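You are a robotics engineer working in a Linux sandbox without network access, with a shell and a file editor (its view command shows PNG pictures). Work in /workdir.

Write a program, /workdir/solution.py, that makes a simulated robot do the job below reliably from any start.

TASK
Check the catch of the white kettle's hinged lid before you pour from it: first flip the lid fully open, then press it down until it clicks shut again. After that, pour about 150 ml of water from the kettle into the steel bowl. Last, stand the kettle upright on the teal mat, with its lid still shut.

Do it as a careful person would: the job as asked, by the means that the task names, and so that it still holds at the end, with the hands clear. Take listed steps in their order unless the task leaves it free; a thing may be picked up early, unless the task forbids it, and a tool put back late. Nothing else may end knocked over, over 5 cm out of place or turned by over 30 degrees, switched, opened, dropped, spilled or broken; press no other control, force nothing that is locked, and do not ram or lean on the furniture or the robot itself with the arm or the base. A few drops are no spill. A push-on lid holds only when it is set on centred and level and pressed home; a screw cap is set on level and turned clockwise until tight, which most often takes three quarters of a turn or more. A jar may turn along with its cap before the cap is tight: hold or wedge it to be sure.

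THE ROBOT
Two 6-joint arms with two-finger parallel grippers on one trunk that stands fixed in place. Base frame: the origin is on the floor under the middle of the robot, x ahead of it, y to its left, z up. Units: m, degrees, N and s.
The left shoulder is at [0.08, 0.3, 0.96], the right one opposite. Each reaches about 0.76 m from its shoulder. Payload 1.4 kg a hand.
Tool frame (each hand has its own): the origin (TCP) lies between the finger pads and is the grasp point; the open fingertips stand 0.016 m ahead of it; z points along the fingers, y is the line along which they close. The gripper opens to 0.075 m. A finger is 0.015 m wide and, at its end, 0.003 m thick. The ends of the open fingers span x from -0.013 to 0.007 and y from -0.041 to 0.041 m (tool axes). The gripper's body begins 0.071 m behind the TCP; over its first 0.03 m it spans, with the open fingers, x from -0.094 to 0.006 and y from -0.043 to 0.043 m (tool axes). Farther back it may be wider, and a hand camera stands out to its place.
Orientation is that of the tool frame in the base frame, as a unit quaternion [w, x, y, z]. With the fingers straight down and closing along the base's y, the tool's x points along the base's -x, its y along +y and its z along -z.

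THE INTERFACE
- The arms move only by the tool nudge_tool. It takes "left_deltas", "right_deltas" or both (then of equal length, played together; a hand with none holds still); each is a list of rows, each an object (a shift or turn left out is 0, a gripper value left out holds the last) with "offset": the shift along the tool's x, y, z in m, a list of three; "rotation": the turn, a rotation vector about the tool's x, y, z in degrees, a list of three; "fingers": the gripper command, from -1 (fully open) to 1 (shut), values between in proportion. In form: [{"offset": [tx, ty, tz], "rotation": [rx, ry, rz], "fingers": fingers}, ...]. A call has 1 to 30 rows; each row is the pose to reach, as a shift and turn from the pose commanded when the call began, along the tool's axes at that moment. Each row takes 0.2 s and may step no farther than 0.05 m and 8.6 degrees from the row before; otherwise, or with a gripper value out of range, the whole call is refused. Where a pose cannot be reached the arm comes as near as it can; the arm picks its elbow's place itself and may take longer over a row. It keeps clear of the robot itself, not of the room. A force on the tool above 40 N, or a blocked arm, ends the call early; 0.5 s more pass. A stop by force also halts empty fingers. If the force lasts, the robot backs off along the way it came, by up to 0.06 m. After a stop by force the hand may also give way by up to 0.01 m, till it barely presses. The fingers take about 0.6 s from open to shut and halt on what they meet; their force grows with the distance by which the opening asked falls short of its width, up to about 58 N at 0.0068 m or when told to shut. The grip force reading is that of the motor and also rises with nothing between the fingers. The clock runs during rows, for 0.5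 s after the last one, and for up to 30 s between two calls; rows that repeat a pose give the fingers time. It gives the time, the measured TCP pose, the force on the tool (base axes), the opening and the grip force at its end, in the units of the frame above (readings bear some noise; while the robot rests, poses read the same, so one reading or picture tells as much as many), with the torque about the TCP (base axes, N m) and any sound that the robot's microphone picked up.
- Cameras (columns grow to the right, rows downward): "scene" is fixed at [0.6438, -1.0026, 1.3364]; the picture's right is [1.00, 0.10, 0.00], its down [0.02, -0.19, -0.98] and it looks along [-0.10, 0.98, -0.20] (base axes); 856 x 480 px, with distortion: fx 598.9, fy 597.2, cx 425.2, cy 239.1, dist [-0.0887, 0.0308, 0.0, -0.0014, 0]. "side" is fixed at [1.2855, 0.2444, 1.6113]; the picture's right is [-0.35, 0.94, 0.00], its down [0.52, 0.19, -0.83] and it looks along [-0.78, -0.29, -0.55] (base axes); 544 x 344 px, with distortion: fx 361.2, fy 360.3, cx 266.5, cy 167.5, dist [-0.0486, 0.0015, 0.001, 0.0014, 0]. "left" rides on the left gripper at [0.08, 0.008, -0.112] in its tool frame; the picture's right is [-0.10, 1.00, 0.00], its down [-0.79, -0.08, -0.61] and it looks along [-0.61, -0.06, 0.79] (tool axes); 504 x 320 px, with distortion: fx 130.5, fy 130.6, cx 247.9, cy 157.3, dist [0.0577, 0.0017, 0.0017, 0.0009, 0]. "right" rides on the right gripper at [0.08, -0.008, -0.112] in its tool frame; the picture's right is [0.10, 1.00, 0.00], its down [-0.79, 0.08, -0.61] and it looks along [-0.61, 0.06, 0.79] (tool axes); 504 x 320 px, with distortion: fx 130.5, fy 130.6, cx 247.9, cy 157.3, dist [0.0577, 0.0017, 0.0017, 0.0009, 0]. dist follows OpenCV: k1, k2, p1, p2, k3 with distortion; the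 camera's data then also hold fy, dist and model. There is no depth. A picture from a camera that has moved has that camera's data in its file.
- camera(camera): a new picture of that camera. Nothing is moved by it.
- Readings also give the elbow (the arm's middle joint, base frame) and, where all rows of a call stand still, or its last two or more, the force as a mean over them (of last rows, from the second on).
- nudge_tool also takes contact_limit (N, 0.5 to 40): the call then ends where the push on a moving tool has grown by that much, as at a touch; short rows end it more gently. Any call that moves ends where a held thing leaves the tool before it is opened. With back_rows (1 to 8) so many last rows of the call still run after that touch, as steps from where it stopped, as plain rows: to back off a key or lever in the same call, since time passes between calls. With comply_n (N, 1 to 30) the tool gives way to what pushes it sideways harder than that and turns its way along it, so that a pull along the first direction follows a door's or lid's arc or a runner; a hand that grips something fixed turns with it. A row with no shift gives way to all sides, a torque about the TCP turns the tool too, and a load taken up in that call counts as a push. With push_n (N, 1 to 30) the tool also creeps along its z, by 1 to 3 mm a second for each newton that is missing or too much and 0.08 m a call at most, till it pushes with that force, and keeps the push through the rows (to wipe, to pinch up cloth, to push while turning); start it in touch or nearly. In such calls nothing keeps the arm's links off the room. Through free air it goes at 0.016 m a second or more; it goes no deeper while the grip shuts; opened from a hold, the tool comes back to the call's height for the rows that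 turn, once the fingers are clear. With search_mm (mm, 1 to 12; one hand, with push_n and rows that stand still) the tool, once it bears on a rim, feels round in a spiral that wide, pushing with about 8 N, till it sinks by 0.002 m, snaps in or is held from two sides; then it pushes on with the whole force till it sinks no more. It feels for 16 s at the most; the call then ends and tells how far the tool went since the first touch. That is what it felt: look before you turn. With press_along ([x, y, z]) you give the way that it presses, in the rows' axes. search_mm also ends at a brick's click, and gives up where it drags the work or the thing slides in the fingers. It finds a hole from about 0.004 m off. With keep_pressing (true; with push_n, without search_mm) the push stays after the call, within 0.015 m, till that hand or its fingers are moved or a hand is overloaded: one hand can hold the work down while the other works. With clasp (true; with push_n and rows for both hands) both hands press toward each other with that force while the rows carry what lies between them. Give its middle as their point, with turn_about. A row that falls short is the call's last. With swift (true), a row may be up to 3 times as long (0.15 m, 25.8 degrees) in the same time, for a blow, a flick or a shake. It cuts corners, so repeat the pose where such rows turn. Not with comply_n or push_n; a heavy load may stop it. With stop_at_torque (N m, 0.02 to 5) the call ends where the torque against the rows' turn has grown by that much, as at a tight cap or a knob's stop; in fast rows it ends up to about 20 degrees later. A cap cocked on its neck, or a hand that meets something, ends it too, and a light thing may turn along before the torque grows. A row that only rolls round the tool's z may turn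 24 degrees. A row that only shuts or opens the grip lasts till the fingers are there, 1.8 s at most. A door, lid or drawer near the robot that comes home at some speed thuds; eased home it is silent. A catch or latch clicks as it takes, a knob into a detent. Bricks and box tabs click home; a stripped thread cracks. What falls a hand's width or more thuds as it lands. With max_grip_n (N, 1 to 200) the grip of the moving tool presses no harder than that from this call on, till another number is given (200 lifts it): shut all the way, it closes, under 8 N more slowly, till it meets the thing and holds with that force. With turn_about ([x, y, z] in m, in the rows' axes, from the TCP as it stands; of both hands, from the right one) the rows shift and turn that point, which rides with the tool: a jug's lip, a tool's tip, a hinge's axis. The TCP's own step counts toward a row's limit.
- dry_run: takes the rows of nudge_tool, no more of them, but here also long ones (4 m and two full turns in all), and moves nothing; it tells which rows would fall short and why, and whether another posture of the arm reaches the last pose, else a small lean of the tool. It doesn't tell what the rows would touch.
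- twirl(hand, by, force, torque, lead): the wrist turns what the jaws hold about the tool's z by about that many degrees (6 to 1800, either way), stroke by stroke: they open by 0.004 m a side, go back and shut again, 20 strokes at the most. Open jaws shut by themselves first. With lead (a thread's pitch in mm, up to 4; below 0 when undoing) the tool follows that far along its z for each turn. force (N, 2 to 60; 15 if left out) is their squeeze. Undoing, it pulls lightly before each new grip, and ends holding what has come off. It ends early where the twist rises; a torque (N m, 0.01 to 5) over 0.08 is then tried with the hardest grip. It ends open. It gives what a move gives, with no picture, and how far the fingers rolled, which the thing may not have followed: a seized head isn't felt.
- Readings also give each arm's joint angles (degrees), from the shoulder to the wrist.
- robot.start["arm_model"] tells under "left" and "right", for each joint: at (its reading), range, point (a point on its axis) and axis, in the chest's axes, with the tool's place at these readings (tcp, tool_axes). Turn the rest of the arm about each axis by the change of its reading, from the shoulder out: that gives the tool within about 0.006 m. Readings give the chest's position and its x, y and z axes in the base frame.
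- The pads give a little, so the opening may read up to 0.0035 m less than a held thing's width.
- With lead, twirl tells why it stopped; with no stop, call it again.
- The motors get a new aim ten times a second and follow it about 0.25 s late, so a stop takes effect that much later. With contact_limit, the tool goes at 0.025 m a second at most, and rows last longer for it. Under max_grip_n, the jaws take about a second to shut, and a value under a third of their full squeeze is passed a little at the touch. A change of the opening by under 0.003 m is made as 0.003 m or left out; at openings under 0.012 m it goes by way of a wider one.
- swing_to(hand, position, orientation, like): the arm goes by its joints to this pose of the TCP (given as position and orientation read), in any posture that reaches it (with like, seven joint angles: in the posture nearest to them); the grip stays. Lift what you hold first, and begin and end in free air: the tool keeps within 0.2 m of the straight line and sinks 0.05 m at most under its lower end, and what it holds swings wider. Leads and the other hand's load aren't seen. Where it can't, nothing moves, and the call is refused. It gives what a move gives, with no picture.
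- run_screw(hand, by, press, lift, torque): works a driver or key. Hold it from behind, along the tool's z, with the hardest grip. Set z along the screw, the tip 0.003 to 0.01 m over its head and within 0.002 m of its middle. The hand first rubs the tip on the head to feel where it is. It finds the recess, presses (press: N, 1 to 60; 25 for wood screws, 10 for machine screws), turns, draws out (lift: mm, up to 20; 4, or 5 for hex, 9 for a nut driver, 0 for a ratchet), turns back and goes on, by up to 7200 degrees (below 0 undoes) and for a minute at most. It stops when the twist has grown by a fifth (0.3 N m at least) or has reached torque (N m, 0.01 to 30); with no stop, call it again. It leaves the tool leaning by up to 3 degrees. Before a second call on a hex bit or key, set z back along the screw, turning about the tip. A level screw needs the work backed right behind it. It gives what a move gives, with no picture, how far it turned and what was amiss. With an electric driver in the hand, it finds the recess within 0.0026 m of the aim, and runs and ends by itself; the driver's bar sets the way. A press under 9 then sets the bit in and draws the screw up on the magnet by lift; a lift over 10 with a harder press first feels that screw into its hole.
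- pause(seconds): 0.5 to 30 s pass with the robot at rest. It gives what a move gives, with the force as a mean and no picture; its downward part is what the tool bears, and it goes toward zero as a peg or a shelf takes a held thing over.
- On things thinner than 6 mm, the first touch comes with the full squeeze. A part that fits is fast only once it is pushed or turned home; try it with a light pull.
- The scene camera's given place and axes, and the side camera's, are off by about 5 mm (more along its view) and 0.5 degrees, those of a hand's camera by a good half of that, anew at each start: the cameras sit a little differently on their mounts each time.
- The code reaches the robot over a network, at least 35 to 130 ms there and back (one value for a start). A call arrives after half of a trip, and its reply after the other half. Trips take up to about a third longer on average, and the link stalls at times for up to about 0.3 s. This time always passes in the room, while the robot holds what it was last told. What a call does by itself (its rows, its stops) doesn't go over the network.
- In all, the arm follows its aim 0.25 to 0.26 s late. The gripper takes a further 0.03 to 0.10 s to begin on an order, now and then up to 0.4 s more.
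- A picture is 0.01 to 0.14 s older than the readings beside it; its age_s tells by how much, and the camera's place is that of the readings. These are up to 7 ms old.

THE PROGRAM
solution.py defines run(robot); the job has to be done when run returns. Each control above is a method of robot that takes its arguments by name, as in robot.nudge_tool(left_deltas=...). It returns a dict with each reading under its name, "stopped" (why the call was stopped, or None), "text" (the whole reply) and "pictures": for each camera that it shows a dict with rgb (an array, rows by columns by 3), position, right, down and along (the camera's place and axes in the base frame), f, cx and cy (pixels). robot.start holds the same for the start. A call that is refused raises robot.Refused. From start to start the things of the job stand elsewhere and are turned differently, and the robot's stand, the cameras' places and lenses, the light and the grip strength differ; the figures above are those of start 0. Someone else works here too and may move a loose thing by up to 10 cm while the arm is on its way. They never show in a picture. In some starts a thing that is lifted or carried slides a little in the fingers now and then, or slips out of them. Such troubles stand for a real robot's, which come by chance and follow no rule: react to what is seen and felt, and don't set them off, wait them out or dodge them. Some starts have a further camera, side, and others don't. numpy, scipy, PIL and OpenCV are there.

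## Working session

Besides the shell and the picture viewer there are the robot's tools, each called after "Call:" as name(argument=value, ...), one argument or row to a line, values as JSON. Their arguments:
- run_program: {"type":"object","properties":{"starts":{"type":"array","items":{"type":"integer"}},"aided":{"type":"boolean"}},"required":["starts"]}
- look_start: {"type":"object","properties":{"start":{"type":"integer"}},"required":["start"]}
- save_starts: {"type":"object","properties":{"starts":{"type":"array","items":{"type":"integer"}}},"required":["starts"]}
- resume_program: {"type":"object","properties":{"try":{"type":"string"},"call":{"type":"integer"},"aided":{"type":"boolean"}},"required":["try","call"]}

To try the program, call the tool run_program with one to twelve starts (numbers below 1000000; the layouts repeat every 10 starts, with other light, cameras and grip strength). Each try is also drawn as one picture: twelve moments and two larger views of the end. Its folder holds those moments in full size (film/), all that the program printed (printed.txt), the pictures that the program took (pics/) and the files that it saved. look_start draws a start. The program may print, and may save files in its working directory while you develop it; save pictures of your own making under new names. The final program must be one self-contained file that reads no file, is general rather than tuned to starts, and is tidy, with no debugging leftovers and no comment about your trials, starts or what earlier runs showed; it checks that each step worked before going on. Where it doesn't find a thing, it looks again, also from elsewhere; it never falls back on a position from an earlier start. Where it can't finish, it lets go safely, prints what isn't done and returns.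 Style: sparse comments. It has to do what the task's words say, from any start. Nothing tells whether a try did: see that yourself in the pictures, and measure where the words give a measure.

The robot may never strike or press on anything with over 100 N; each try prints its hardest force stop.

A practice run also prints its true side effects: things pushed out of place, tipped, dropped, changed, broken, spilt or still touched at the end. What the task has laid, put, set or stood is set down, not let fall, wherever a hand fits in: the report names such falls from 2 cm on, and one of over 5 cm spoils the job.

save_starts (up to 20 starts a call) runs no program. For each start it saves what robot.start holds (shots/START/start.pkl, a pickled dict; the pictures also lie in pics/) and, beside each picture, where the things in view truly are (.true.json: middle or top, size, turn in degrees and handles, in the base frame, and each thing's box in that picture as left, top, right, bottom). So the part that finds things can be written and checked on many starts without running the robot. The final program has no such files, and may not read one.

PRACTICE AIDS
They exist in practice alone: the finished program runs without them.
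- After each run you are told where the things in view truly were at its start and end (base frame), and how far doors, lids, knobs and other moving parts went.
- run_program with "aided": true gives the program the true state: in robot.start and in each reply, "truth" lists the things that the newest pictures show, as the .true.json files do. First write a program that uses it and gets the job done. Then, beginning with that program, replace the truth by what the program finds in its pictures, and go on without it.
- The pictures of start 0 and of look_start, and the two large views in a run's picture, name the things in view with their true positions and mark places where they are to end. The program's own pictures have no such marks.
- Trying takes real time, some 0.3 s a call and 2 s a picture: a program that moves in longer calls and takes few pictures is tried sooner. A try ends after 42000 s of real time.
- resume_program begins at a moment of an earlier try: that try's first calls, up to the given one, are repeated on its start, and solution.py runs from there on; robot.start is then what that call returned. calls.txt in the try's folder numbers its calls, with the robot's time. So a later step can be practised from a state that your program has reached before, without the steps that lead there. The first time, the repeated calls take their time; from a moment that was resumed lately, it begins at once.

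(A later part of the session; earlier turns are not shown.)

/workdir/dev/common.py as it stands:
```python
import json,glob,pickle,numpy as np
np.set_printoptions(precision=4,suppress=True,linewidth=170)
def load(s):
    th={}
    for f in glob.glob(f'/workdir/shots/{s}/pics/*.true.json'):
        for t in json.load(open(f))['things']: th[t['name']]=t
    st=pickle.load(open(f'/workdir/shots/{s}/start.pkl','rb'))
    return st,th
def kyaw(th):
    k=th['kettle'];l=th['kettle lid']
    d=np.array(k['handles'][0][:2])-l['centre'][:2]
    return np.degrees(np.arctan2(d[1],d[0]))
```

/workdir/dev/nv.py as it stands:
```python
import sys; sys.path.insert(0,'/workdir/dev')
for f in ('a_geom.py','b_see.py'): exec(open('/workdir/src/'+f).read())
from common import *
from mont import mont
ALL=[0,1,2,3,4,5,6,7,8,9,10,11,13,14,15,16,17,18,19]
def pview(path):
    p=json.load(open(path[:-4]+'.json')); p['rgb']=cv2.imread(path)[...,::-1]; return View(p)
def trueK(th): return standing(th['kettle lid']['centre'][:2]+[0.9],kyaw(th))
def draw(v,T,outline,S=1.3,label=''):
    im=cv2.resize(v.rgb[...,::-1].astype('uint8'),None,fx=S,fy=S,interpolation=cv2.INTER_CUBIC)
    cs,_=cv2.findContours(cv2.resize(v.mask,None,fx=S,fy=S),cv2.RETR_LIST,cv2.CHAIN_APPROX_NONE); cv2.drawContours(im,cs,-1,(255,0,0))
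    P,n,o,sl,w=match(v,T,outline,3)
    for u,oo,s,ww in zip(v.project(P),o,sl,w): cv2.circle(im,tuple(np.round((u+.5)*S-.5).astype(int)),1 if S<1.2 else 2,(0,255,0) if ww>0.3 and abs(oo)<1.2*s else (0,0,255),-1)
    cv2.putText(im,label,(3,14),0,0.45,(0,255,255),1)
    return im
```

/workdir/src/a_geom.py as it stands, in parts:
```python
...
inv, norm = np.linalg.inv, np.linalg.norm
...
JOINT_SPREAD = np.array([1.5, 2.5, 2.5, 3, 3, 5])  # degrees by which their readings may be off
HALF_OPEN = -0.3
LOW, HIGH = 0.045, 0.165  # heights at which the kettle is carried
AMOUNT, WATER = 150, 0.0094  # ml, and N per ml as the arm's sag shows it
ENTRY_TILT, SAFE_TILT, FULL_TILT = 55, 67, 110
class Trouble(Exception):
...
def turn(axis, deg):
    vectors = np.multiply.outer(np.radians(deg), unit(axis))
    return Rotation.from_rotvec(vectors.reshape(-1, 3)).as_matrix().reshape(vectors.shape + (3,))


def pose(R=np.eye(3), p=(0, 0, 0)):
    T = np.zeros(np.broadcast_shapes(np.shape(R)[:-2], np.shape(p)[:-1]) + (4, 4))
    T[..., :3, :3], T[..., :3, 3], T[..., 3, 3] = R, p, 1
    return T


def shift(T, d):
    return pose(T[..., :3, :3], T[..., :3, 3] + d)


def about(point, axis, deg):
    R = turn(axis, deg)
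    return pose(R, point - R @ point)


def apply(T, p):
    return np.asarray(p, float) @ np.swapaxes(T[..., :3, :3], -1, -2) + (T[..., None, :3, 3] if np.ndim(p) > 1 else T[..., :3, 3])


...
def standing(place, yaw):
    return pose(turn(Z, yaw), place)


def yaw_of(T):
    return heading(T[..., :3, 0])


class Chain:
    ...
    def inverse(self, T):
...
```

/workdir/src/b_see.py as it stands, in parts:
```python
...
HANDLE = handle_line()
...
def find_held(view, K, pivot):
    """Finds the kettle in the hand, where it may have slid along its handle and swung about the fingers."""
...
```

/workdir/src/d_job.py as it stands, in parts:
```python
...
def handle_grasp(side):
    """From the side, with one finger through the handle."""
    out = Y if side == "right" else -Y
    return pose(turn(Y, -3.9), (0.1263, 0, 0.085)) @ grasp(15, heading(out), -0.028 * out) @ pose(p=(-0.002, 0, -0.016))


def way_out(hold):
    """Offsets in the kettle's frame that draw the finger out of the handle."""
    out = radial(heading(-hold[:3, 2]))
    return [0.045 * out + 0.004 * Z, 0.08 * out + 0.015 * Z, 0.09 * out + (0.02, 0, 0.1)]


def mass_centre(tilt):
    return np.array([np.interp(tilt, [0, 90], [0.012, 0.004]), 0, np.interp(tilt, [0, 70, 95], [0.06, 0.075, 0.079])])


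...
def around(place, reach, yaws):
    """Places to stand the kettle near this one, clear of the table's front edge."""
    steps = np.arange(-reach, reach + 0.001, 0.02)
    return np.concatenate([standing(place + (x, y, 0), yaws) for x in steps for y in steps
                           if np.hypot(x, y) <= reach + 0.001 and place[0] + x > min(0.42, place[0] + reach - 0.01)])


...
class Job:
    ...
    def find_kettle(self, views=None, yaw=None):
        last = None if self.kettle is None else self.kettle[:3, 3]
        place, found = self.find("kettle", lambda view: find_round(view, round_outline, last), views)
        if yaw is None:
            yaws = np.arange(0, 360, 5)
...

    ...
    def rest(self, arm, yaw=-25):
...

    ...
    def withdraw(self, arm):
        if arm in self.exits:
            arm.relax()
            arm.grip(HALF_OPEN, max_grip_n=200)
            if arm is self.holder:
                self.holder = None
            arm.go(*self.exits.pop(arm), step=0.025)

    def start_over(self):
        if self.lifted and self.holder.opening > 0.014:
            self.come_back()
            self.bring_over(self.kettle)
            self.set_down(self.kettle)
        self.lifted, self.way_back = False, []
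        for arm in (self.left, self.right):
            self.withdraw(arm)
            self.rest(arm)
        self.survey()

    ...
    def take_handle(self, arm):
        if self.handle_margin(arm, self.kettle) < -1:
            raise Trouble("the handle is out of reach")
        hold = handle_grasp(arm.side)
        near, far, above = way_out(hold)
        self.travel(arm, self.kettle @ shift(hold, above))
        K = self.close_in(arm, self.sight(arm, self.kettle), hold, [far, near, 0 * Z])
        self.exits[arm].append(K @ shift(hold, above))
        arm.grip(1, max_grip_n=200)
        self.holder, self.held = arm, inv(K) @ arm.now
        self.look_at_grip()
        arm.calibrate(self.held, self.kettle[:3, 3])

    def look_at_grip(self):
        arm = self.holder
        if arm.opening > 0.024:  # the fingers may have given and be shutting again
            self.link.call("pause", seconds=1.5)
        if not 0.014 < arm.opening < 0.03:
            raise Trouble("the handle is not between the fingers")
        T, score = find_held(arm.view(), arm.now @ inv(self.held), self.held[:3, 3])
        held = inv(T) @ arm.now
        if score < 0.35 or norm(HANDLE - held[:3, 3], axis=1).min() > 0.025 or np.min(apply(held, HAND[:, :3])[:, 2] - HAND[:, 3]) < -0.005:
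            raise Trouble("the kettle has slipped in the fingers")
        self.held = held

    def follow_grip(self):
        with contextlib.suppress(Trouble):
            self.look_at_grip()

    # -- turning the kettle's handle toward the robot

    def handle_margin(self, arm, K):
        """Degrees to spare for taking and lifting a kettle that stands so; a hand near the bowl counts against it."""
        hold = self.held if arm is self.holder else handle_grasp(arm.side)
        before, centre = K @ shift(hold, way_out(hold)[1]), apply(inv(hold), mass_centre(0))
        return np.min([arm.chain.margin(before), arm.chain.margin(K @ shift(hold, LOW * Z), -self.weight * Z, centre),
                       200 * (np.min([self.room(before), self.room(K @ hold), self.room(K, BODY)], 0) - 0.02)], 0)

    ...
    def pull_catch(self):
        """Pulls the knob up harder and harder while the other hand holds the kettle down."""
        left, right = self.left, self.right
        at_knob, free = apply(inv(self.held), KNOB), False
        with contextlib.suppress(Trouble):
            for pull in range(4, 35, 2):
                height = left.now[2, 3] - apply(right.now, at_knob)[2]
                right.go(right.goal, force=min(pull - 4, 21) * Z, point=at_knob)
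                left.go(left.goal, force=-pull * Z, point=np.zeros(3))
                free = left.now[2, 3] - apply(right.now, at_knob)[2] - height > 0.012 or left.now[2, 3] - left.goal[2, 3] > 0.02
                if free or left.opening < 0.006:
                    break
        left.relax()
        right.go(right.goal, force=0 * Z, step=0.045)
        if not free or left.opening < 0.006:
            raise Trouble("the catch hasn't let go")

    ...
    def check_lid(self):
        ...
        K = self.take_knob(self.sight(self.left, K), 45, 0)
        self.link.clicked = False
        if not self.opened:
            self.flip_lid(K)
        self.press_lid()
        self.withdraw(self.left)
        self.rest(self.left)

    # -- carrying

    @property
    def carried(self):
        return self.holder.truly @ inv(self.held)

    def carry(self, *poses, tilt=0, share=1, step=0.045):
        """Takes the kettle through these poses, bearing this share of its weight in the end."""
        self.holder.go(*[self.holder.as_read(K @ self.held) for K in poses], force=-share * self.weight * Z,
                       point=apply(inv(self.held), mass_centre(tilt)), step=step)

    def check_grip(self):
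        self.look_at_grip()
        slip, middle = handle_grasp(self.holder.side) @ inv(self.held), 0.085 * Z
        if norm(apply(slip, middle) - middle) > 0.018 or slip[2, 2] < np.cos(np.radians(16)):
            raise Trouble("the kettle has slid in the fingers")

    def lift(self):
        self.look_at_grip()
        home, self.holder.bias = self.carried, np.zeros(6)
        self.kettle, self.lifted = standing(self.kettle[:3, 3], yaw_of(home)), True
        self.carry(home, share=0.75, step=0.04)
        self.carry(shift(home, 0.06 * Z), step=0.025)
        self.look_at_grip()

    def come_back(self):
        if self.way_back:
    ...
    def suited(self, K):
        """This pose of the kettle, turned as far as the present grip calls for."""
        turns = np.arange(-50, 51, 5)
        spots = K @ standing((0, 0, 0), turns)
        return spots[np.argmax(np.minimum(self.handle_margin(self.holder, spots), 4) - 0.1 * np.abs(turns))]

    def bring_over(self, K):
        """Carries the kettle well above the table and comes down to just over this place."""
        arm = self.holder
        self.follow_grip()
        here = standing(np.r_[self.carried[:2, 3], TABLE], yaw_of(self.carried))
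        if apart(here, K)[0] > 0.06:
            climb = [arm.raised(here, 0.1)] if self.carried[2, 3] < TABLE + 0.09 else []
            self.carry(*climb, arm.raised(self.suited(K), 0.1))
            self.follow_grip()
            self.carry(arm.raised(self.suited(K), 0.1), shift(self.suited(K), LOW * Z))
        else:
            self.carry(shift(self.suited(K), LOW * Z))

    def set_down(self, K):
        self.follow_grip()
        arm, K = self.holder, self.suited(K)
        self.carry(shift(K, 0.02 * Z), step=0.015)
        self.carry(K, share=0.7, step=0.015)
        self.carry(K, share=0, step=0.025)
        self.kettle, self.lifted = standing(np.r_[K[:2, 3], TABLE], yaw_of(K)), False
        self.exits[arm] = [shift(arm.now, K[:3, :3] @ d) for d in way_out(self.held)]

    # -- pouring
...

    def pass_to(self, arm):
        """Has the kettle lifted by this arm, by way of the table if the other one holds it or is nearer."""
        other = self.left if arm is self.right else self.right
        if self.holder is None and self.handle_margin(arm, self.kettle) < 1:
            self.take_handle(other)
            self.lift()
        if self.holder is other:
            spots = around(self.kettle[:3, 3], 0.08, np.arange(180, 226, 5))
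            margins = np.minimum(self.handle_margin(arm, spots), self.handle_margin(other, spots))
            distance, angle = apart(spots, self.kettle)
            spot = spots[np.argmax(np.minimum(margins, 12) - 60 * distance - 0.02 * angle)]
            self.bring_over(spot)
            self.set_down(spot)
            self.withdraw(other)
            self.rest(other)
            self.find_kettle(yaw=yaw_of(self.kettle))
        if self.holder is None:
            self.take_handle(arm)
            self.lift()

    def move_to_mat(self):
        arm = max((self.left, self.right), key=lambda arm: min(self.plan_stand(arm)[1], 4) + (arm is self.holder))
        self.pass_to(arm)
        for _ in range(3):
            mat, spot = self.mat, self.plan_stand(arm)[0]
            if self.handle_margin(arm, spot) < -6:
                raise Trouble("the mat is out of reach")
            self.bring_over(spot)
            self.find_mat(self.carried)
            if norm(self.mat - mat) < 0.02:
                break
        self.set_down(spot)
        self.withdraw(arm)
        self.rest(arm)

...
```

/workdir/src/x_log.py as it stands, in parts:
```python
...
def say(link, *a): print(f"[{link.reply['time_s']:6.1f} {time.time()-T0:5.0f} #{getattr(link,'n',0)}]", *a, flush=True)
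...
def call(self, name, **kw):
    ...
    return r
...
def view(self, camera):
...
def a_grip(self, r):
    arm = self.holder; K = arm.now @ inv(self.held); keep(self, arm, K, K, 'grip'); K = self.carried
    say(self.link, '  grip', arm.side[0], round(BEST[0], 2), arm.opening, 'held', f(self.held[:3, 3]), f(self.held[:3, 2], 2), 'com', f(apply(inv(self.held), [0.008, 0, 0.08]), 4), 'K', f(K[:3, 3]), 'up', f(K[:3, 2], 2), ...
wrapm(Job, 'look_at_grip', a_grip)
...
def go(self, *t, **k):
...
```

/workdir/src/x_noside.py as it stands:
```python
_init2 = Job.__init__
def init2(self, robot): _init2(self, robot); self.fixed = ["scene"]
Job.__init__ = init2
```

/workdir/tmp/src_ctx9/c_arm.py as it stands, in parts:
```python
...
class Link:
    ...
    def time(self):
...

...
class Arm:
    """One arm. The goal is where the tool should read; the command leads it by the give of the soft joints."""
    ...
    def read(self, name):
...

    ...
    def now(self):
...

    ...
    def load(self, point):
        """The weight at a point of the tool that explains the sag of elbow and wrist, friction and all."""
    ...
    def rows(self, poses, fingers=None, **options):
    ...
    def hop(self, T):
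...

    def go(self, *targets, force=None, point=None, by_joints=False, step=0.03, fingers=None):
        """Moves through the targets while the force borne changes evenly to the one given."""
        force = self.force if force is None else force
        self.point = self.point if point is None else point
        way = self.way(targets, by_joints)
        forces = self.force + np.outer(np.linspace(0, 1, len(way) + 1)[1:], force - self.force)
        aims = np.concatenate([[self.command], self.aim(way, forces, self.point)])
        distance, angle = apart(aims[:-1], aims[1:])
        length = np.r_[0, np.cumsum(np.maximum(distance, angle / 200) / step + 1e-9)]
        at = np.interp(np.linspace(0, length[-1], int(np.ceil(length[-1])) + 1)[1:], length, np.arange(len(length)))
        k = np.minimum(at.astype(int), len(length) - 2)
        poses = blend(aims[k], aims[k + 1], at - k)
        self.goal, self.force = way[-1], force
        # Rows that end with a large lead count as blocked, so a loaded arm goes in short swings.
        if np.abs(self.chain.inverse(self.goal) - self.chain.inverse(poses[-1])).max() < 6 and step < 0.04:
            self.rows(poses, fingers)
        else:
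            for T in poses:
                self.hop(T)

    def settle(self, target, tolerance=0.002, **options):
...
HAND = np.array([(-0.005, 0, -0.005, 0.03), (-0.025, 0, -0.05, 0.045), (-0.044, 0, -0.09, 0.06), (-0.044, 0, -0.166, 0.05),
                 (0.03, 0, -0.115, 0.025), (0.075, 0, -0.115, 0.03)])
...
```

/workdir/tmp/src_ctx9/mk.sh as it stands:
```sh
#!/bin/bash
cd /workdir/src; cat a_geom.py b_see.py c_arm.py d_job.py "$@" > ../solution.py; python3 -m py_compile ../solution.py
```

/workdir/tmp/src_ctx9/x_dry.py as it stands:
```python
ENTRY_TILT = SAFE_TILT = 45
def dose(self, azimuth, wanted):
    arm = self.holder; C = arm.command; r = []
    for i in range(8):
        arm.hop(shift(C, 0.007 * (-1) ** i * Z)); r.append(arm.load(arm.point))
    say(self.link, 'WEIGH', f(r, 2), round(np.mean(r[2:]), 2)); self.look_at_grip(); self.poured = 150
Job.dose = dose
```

```bash
cd /workdir/dev; cat > t_over.py <<'EOF'
from nv import *
import pickle,glob
exec(''.join(open('/workdir/src/'+f).read() for f in ('c_arm.py','d_job.py')))
st=pickle.load(open(sorted(glob.glob('/workdir/shots/*/start.pkl'))[0],'rb'))
class R: start=st
job=Job(R); job.bowl=np.array([0.455,-0.21,0.9])
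yaws=np.arange(160,226,5)
for x in np.arange(0.42,0.62,0.04):
    row=''
    for y in np.arange(-0.02,0.32,0.04):
        K=standing((x,y,0.9),yaws); m=np.minimum(job.handle_margin(job.left,K),job.handle_margin(job.right,K)); row+=f" {m.max():4.0f}@{yaws[m.argmax()]}"
    print(f"{x:.2f}",row)
print('    ',''.join(f"{y:9.2f}" for y in np.arange(-0.02,0.32,0.04)))
for p in ((0.43,0.10),(0.45,0.16),(0.47,0.18)):
    K=standing((*p,0.9),yaws); print(p); print(yaws); print(job.handle_margin(job.left,K).round()); print(job.handle_margin(job.right,K).round())
    job.holder=job.right; job.held=handle_grasp('right')@about(np.zeros(3),Y,4)@about(np.zeros(3),X,4); print(job.held[:3,2].round(2),job.handle_margin(job.right,K).round())
    job.held=handle_grasp('right')@about(np.zeros(3),Y,-4)@about(np.zeros(3),X,-4); print(job.held[:3,2].round(2),job.handle_margin(job.right,K).round()); job.holder=None
EOF
python3 t_over.py; cd ../runs; grep -h -A14 "stand right" 04[1-4]_start*/log.txt | grep " over " | cut -c20-170 | awk '$4=="0.900]"' | head -50
```

```text
0.42    -4@160    1@170    3@175    3@180    1@185    2@195    4@205    9@210   -8@210
0.46    -4@165   -3@170   -3@175   -3@180   -1@185    1@190    4@200    8@205   -9@205
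0.50    -9@165  -10@170  -10@175   -8@180   -5@185   -0@190    4@195    2@200  -12@215
0.54   -10@165  -10@170  -10@175  -10@180   -7@185   -1@190    4@195  -12@210  -12@215
0.58   -10@170  -10@175  -10@175  -10@180   -7@185   -1@190  -11@190  -12@210  -12@210
         -0.02     0.02     0.06     0.10     0.14     0.18     0.22     0.26     0.30
(0.43, 0.1)
[160 165 170 175 180 185 190 195 200 205 210 215 220 225]
[-35. -29. -21.  -9.   9.  13.  16.  17.  17.  17.  16.  16.  14.  12.]
[ 15.  11.   8.   4.   2.  -2.  -6. -10. -10. -10. -17. -36. -61. -65.]
[-0.05 -0.94 -0.33] [ 16.  15.  12.   8.   4.  -1.  -5.  -9. -10. -10. -10. -17. -35. -57.]
[ 0.08 -0.98 -0.19] [ 11.   7.   3.   0.  -2.  -3.  -7. -10. -10. -17. -39. -57. -70. -72.]
(0.45, 0.16)
[160 165 170 175 180 185 190 195 200 205 210 215 220 225]
[-45. -39. -34. -27. -19.  -7.  13.  14.  18.  25.  24.  21.  20.  20.]
[ 19.  15.  11.   8.   5.   2.   0.  -3.  -6.  -8.  -9. -40. -51. -58.]
[-0.05 -0.94 -0.33] [ 23.  19.  16.  12.   9.   5.   1.  -3.  -6.  -8. -10. -10. -39. -48.]
[ 0.08 -0.98 -0.19] [ 15.  11.   8.   4.   1.  -1.  -2.  -3.  -5.  -6. -42. -56. -64. -68.]
(0.47, 0.18)
[160 165 170 175 180 185 190 195 200 205 210 215 220 225]
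[-50. -44. -38. -32. -24. -14.   2.  13.  15.  21.  28.  24.  22.  21.]
[ 20.  16.  12.   9.   6.   3.   1.  -1.  -3.  -4.  -8. -36. -49. -56.]
[-0.05 -0.94 -0.33] [ 22.  20.  16.  12.   9.   6.   2.  -1.  -4.  -6.  -7. -22. -35. -45.]
[ 0.08 -0.98 -0.19] [ 16.  12.   8.   5.   2.   0.  -1.  -2.  -2.  -3. -37. -53. -62. -67.]
 over [0.432 0.097 0.900] carried [0.433 0.100 0.956]  lid -0.0 [0.423, 0.088, 1.152] yaw -178.0 tilt 2 foot 0.949
 over [0.437 0.234 0.900] carried [0.440 0.235 0.963]  lid -0.0 [0.426, 0.217, 1.162] yaw -150.0 tilt 3 foot 0.956
 over [0.449 0.152 0.900] carried [0.454 0.156 0.961]  lid -0.0 [0.446, 0.157, 1.156] yaw -167.0 tilt 2 foot 0.952
 over [0.430 0.135 0.900] carried [0.434 0.137 0.958]  lid -0.0 [0.426, 0.135, 1.148] yaw -171.0 tilt 1 foot 0.947
 over [0.496 0.208 0.900] carried [0.499 0.211 0.964]  lid -0.0 [0.482, 0.215, 1.157] yaw -161.0 tilt 2 foot 0.953
 over [0.434 0.256 0.900] carried [0.441 0.262 0.967]  lid -0.0 [0.434, 0.252, 1.162] yaw -146.0 tilt 3 foot 0.956
 over [0.435 0.246 0.900] carried [0.440 0.248 0.960]  lid -0.0 [0.429, 0.246, 1.156] yaw -149.0 tilt 3 foot 0.949
 over [0.478 0.164 0.900] carried [0.484 0.165 0.962]  lid -0.0 [0.485, 0.17, 1.154] yaw -166.0 tilt 0 foot 0.956
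 over [0.444 0.160 0.900] carried [0.451 0.163 0.963]  lid -0.0 [0.442, 0.163, 1.157] yaw -161.0 tilt 2 foot 0.954
 over [0.430 0.214 0.900] carried [0.431 0.215 0.959]  lid -0.0 [0.416, 0.205, 1.155] yaw -156.0 tilt 0 foot 0.955
 over [0.422 0.122 0.900] carried [0.424 0.124 0.958]  lid -0.0 [0.406, 0.117, 1.155] yaw -171.0 tilt 3 foot 0.947
 over [0.482 0.234 0.900] carried [0.486 0.237 0.962]  lid -0.0 [0.461, 0.239, 1.156] yaw -154.0 tilt 2 foot 0.951
 over [0.459 0.263 0.900] carried [0.459 0.262 0.956]  lid -0.0 [0.457, 0.258, 1.146] yaw -150.0 tilt 2 foot 0.942
 over [0.422 0.106 0.900] carried [0.424 0.107 0.953]  lid -0.0 [0.429, 0.102, 1.136] yaw -175.0 tilt 4 foot 0.931
 over [0.438 0.246 0.900] carried [0.441 0.248 0.959]  lid -0.0 [0.433, 0.245, 1.153] yaw -151.0 tilt 2 foot 0.948
 over [0.448 0.155 0.900] carried [0.453 0.158 0.964]  lid -0.0 [0.442, 0.159, 1.154] yaw -165.0 tilt 4 foot 0.946
 over [0.438 0.104 0.900] carried [0.440 0.106 0.956]  lid -0.0 [0.445, 0.094, 1.141] yaw -178.0 tilt 3 foot 0.937
 over [0.487 0.235 0.900] carried [0.492 0.239 0.969]  lid -0.0 [0.479, 0.239, 1.161] yaw -155.0 tilt 4 foot 0.953
 over [0.421 0.267 0.900] carried [0.430 0.273 0.971]  lid -0.0 [0.42, 0.258, 1.165] yaw -146.0 tilt 3 foot 0.957
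 over [0.434 0.131 0.900] carried [0.436 0.133 0.960] 
 over [0.442 0.248 0.900] carried [0.444 0.252 0.965] 
 over [0.449 0.155 0.900] carried [0.454 0.156 0.961] 
 over [0.438 0.093 0.900] carried [0.442 0.096 0.958] 
 over [0.491 0.221 0.900] carried [0.495 0.225 0.964] 
 over [0.423 0.151 0.900] carried [0.430 0.155 0.965] 
 over [0.456 0.253 0.900] carried [0.458 0.253 0.951] 
 over [0.478 0.167 0.900] carried [0.482 0.168 0.956] 
 over [0.423 0.102 0.900] carried [0.424 0.102 0.954] 
 over [0.458 0.103 0.900] carried [0.461 0.105 0.959]  lid -0.0 [0.447, 0.092, 1.154] yaw 178.0 tilt 2 foot 0.949
 over [0.443 0.245 0.900] carried [0.447 0.246 0.961]  lid -0.0 [0.434, 0.225, 1.159] yaw -149.0 tilt 3 foot 0.952
 over [0.453 0.145 0.900] carried [0.457 0.147 0.962]  lid -0.0 [0.446, 0.153, 1.156] yaw -165.0 tilt 2 foot 0.952
 over [0.496 0.220 0.900] carried [0.500 0.223 0.964]  lid -0.0 [0.484, 0.222, 1.156] yaw -155.0 tilt 1 foot 0.955
 over [0.435 0.245 0.900] carried [0.442 0.251 0.969]  lid -0.0 [0.428, 0.242, 1.165] yaw -148.0 tilt 4 foot 0.955
 over [0.451 0.255 0.900] carried [0.459 0.258 0.965]  lid -0.0 [0.45, 0.25, 1.157] yaw -149.0 tilt 3 foot 0.95
 over [0.477 0.166 0.900] carried [0.481 0.167 0.958]  lid -0.0 [0.483, 0.173, 1.149] yaw -166.0 tilt 1 foot 0.949
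 over [0.459 0.263 0.900] carried [0.456 0.263 0.956]  lid -0.0 [0.455, 0.259, 1.147] yaw -152.0 tilt 2 foot 0.944
 over [0.437 0.101 0.900] carried [0.439 0.102 0.955]  lid -0.0 [0.443, 0.098, 1.137] yaw -174.0 tilt 4 foot 0.931
 over [0.443 0.155 0.900] carried [0.448 0.159 0.961]  lid -0.0 [0.445, 0.151, 1.152] yaw -168.0 tilt 0 foot 0.953
 over [0.428 0.103 0.900] carried [0.431 0.107 0.962]  lid -0.0 [0.422, 0.105, 1.149] yaw -176.0 tilt 1 foot 0.949
```

```bash
cd /workdir/src; python3 - <<'EOF'
s=open('d_job.py').read()
def rep(a,b):
    global s
    assert s.count(a)==1,(s.count(a),a)
    s=s.replace(a,b)
rep('''            if arm is self.holder:
                self.holder = None
            arm.go(*self.exits.pop(arm), step=0.025)
''','''            if arm is self.holder:
                self.exits[arm] = [shift(arm.now, turn(Z, yaw_of(self.carried)) @ d) for d in way_out(self.held)]
                self.holder = None
            arm.go(*self.exits.pop(arm), step=0.025)
''')
rep('''        self.exits[arm].append(K @ shift(hold, above))
''','')
rep('''        self.holder, self.held = arm, inv(K) @ arm.now
        self.look_at_grip()
''','''        self.holder, self.held = arm, inv(K) @ arm.now
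        self.check_grip()
''')
a=s.index("    def look_at_grip("); b=s.index("    # -- turning the kettle's handle")
s=s[:a]+'''    def look_at_grip(self):
        """Follows the kettle's place in the hand, and tells whether it has been made out."""
        arm = self.holder
        if arm.opening > 0.024:  # the fingers may have given and be shutting again
            self.link.call("pause", seconds=1.5)
        if arm.opening < EMPTY:
            raise Trouble("the handle is not between the fingers")
        T, score = find_held(arm.view(), arm.now @ inv(self.held), self.held[:3, 3])
        held = inv(T) @ arm.now
        seen = score > 0.35 and norm(HANDLE - held[:3, 3], axis=1).min() < 0.025 and np.min(apply(held, HAND[:, :3])[:, 2] - HAND[:, 3]) > -0.005
        self.held = held if seen else self.held
        return seen and arm.opening < 0.03

    def check_grip(self):
        seen = self.look_at_grip()
        slip, middle = handle_grasp(self.holder.side) @ inv(self.held), 0.085 * Z
        if not seen or norm(apply(slip, middle) - middle) > 0.018 or slip[2, 2] < np.cos(np.radians(16)):
            raise Trouble("the kettle doesn't sit right in the fingers")

'''+s[b:]
a=s.index("    def check_grip(",s.index("# -- carrying")); b=s.index("    def lift(")
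s=s[:a]+s[b:]
rep('''        self.carry(shift(home, 0.06 * Z), step=0.025)
        self.look_at_grip()
''','''        self.carry(shift(home, 0.06 * Z), step=0.025)
        if not self.look_at_grip():
            raise Trouble("the kettle has slipped in the fingers")
''')
s=s.replace("self.follow_grip()","self.look_at_grip()")
rep("self.holder.opening > 0.014","self.holder.opening > EMPTY")
rep('''point=apply(inv(self.held), mass_centre(tilt)), step=step)''','''point=apply(inv(self.held), mass_centre(tilt)), step=step, swings=True)''')
rep('''self.carry(home, share=0.75, step=0.04)''','''self.carry(home, share=0.75, step=0.04)''')
rep("np.minimum(self.handle_margin(self.holder, spots), 4)","np.minimum(self.handle_margin(self.holder, spots), -2)")
rep('''        self.exits[arm] = [shift(arm.now, K[:3, :3] @ d) for d in way_out(self.held)]
''','')
rep('''        arm, K = self.holder, self.suited(K)
''','''        K = self.suited(K)
''')
a=s.index("    def pass_to("); b=s.index("    def move_to_mat(")
s=s[:a]+'''    def plan_handover(self, taker):
        """A pose near the last one where the holder can stand the kettle and the other arm take it, also if it ends up a little turned."""
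        spots = around(self.kettle[:3, 3], 0.16, np.arange(160, 226, 5))
        margins = [self.handle_margin(self.holder, spots)] + [self.handle_margin(taker, spots @ pose(turn(Z, a))) for a in (-6, 6)]
        return spots[np.argmax(np.minimum(np.min(margins, 0), 6) - 25 * norm(spots[:, :3, 3] - self.kettle[:3, 3], axis=1))]

    def pass_to(self, arm):
        """Has the kettle lifted by this arm, by way of the table if the other one holds it or is nearer."""
        other = self.left if arm is self.right else self.right
        if self.holder is None and self.handle_margin(arm, self.kettle) < 1:
            if self.handle_margin(other, self.kettle) < 1:
                self.check_lid()
            else:
                self.take_handle(other)
            self.lift()
        if self.holder is other:
            spot = self.plan_handover(arm)
            self.bring_over(spot)
            self.set_down(spot)
            self.withdraw(other)
            self.rest(other)
            self.find_kettle(yaw=yaw_of(self.kettle))
        if self.holder is None:
            self.take_handle(arm)
            self.lift()

'''+s[b:]
open('d_job.py','w').write(s)
s=open('c_arm.py').read()
rep("by_joints=False, step=0.03, fingers=None):","by_joints=False, step=0.03, fingers=None, swings=False):")
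rep('''        if np.abs(self.chain.inverse(self.goal) - self.chain.inverse(poses[-1])).max() < 6 and step < 0.04:
            self.rows(poses, fingers)
        else:
            for T in poses:
                self.hop(T)
''','''        if swings or np.abs(self.chain.inverse(self.goal) - self.chain.inverse(poses[-1])).max() > 6:
            for T in poses:
                self.hop(T)
        else:
            self.rows(poses, fingers)
''')
open('c_arm.py','w').write(s)
s=open('d_job.py').read()
rep("right.go(right.goal, force=0 * Z, step=0.045)","right.go(right.goal, force=0 * Z, step=0.045, swings=True)")
open('d_job.py','w').write(s)
s=open('a_geom.py').read()
rep("HALF_OPEN = -0.3\n","HALF_OPEN = -0.3\nEMPTY = 0.014  # an opening too small for the handle\n")
open('a_geom.py','w').write(s)
s=open('x_log.py').read()
rep("'grip', arm.side[0], round","'grip', arm.side[0], r, round") if "'grip', arm.side[0], round" in s else None
s=s.replace("'  grip', arm.side[0], round","'  grip' if r else '  OFF unseen grip', arm.side[0], round")
open('x_log.py','w').write(s)
EOF
grep -n "step=0.0[45]" *.py | grep -v "^x_"; cd ../dev; cat >> t_over.py <<'EOF'
job.holder=job.right; job.held=handle_grasp('right')
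import time
for p in ((0.43,0.10),(0.45,0.16),(0.47,0.18),(0.49,0.02),(0.54,0.23),(0.46,0.25),(0.44,0.05)):
    job.kettle=standing((*p,0.9),160); t=time.time(); K=job.plan_handover(job.left)
    print(p,K[:2,3].round(2),yaw_of(K).round()%360,job.handle_margin(job.right,K).round(),[job.handle_margin(job.left,K@pose(turn(Z,a))).round() for a in (-10,-6,0,6)],round(time.time()-t,1))
EOF
python3 t_over.py | tail -7; grep -n "def around" -A6 ../src/d_job.py
```

```text
d_job.py:325:        right.go(right.goal, force=0 * Z, step=0.045, swings=True)
d_job.py:402:    def carry(self, *poses, tilt=0, share=1, step=0.045):
d_job.py:411:        self.carry(home, share=0.75, step=0.04)
(0.43, 0.1) [0.43 0.24] 210.0 6.0 [np.float64(-5.0), np.float64(9.0), np.float64(14.0), np.float64(21.0)] 0.0
(0.45, 0.16) [0.43 0.24] 210.0 6.0 [np.float64(-5.0), np.float64(9.0), np.float64(14.0), np.float64(21.0)] 0.0
(0.47, 0.18) [0.45 0.24] 210.0 6.0 [np.float64(1.0), np.float64(13.0), np.float64(15.0), np.float64(23.0)] 0.0
(0.49, 0.02) [0.43 0.04] 175.0 0.0 [np.float64(-13.0), np.float64(0.0), np.float64(5.0), np.float64(4.0)] 0.0
(0.54, 0.23) [0.44 0.25] 210.0 7.0 [np.float64(-7.0), np.float64(6.0), np.float64(14.0), np.float64(20.0)] 0.0
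(0.46, 0.25) [0.44 0.25] 210.0 7.0 [np.float64(-7.0), np.float64(6.0), np.float64(14.0), np.float64(20.0)] 0.0
(0.44, 0.05) [0.44 0.21] 205.0 2.0 [np.float64(-2.0), np.float64(13.0), np.float64(14.0), np.float64(22.0)] 0.0
38:def around(place, reach, yaws):
39-    """Places to stand the kettle near this one, clear of the table's front edge."""
40-    steps = np.arange(-reach, reach + 0.001, 0.02)
41-    return np.concatenate([standing(place + (x, y, 0), yaws) for x in steps for y in steps
42-                           if np.hypot(x, y) <= reach + 0.001 and place[0] + x > min(0.42, place[0] + reach - 0.01)])
43-
44-
```

```bash
cd /workdir/src; sed -i 's/step=step, swings=True)/step=step, swings=share > 0)/' d_job.py; cat > x_slip.py <<'EOF'
RNG = np.random.default_rng(); DUE = [None, 0, 0]
_lift = Job.lift
def lift(self):
    if DUE[1] < 2 and (self.poured > 0 or RNG.random() < 0.3):
        late = self.poured > 0 and RNG.random() < 0.4
        DUE[0], DUE[2] = (int(RNG.integers(9, 14)), RNG.uniform(0.0245, 0.027)) if late else (int(RNG.integers(4, 7)), RNG.uniform(0.03, 0.044))
    _lift(self)
Job.lift = lift
_hop = Arm.hop
def hop(self, T):
    _hop(self, T)
    if DUE[0] is not None and self.opening < 0.024:
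        DUE[0] -= 1
        if DUE[0] <= 0:
            DUE[0] = None; DUE[1] += 1; gap = DUE[2]; key = self.side + '_deltas'; z = self.now[2, 3]
            self.link.call('nudge_tool', **{key: [{'fingers': 1 - 2 * gap / 0.075}, {'fingers': 1}]})
            _hop(self, T); say(self.link, 'OFF injected', round(gap, 3), 'at', round(z, 3), self.opening)
Arm.hop = hop
EOF
./mk.sh x_log.py x_dry.py x_noside.py x_slip.py
```

```text
(no output)
```

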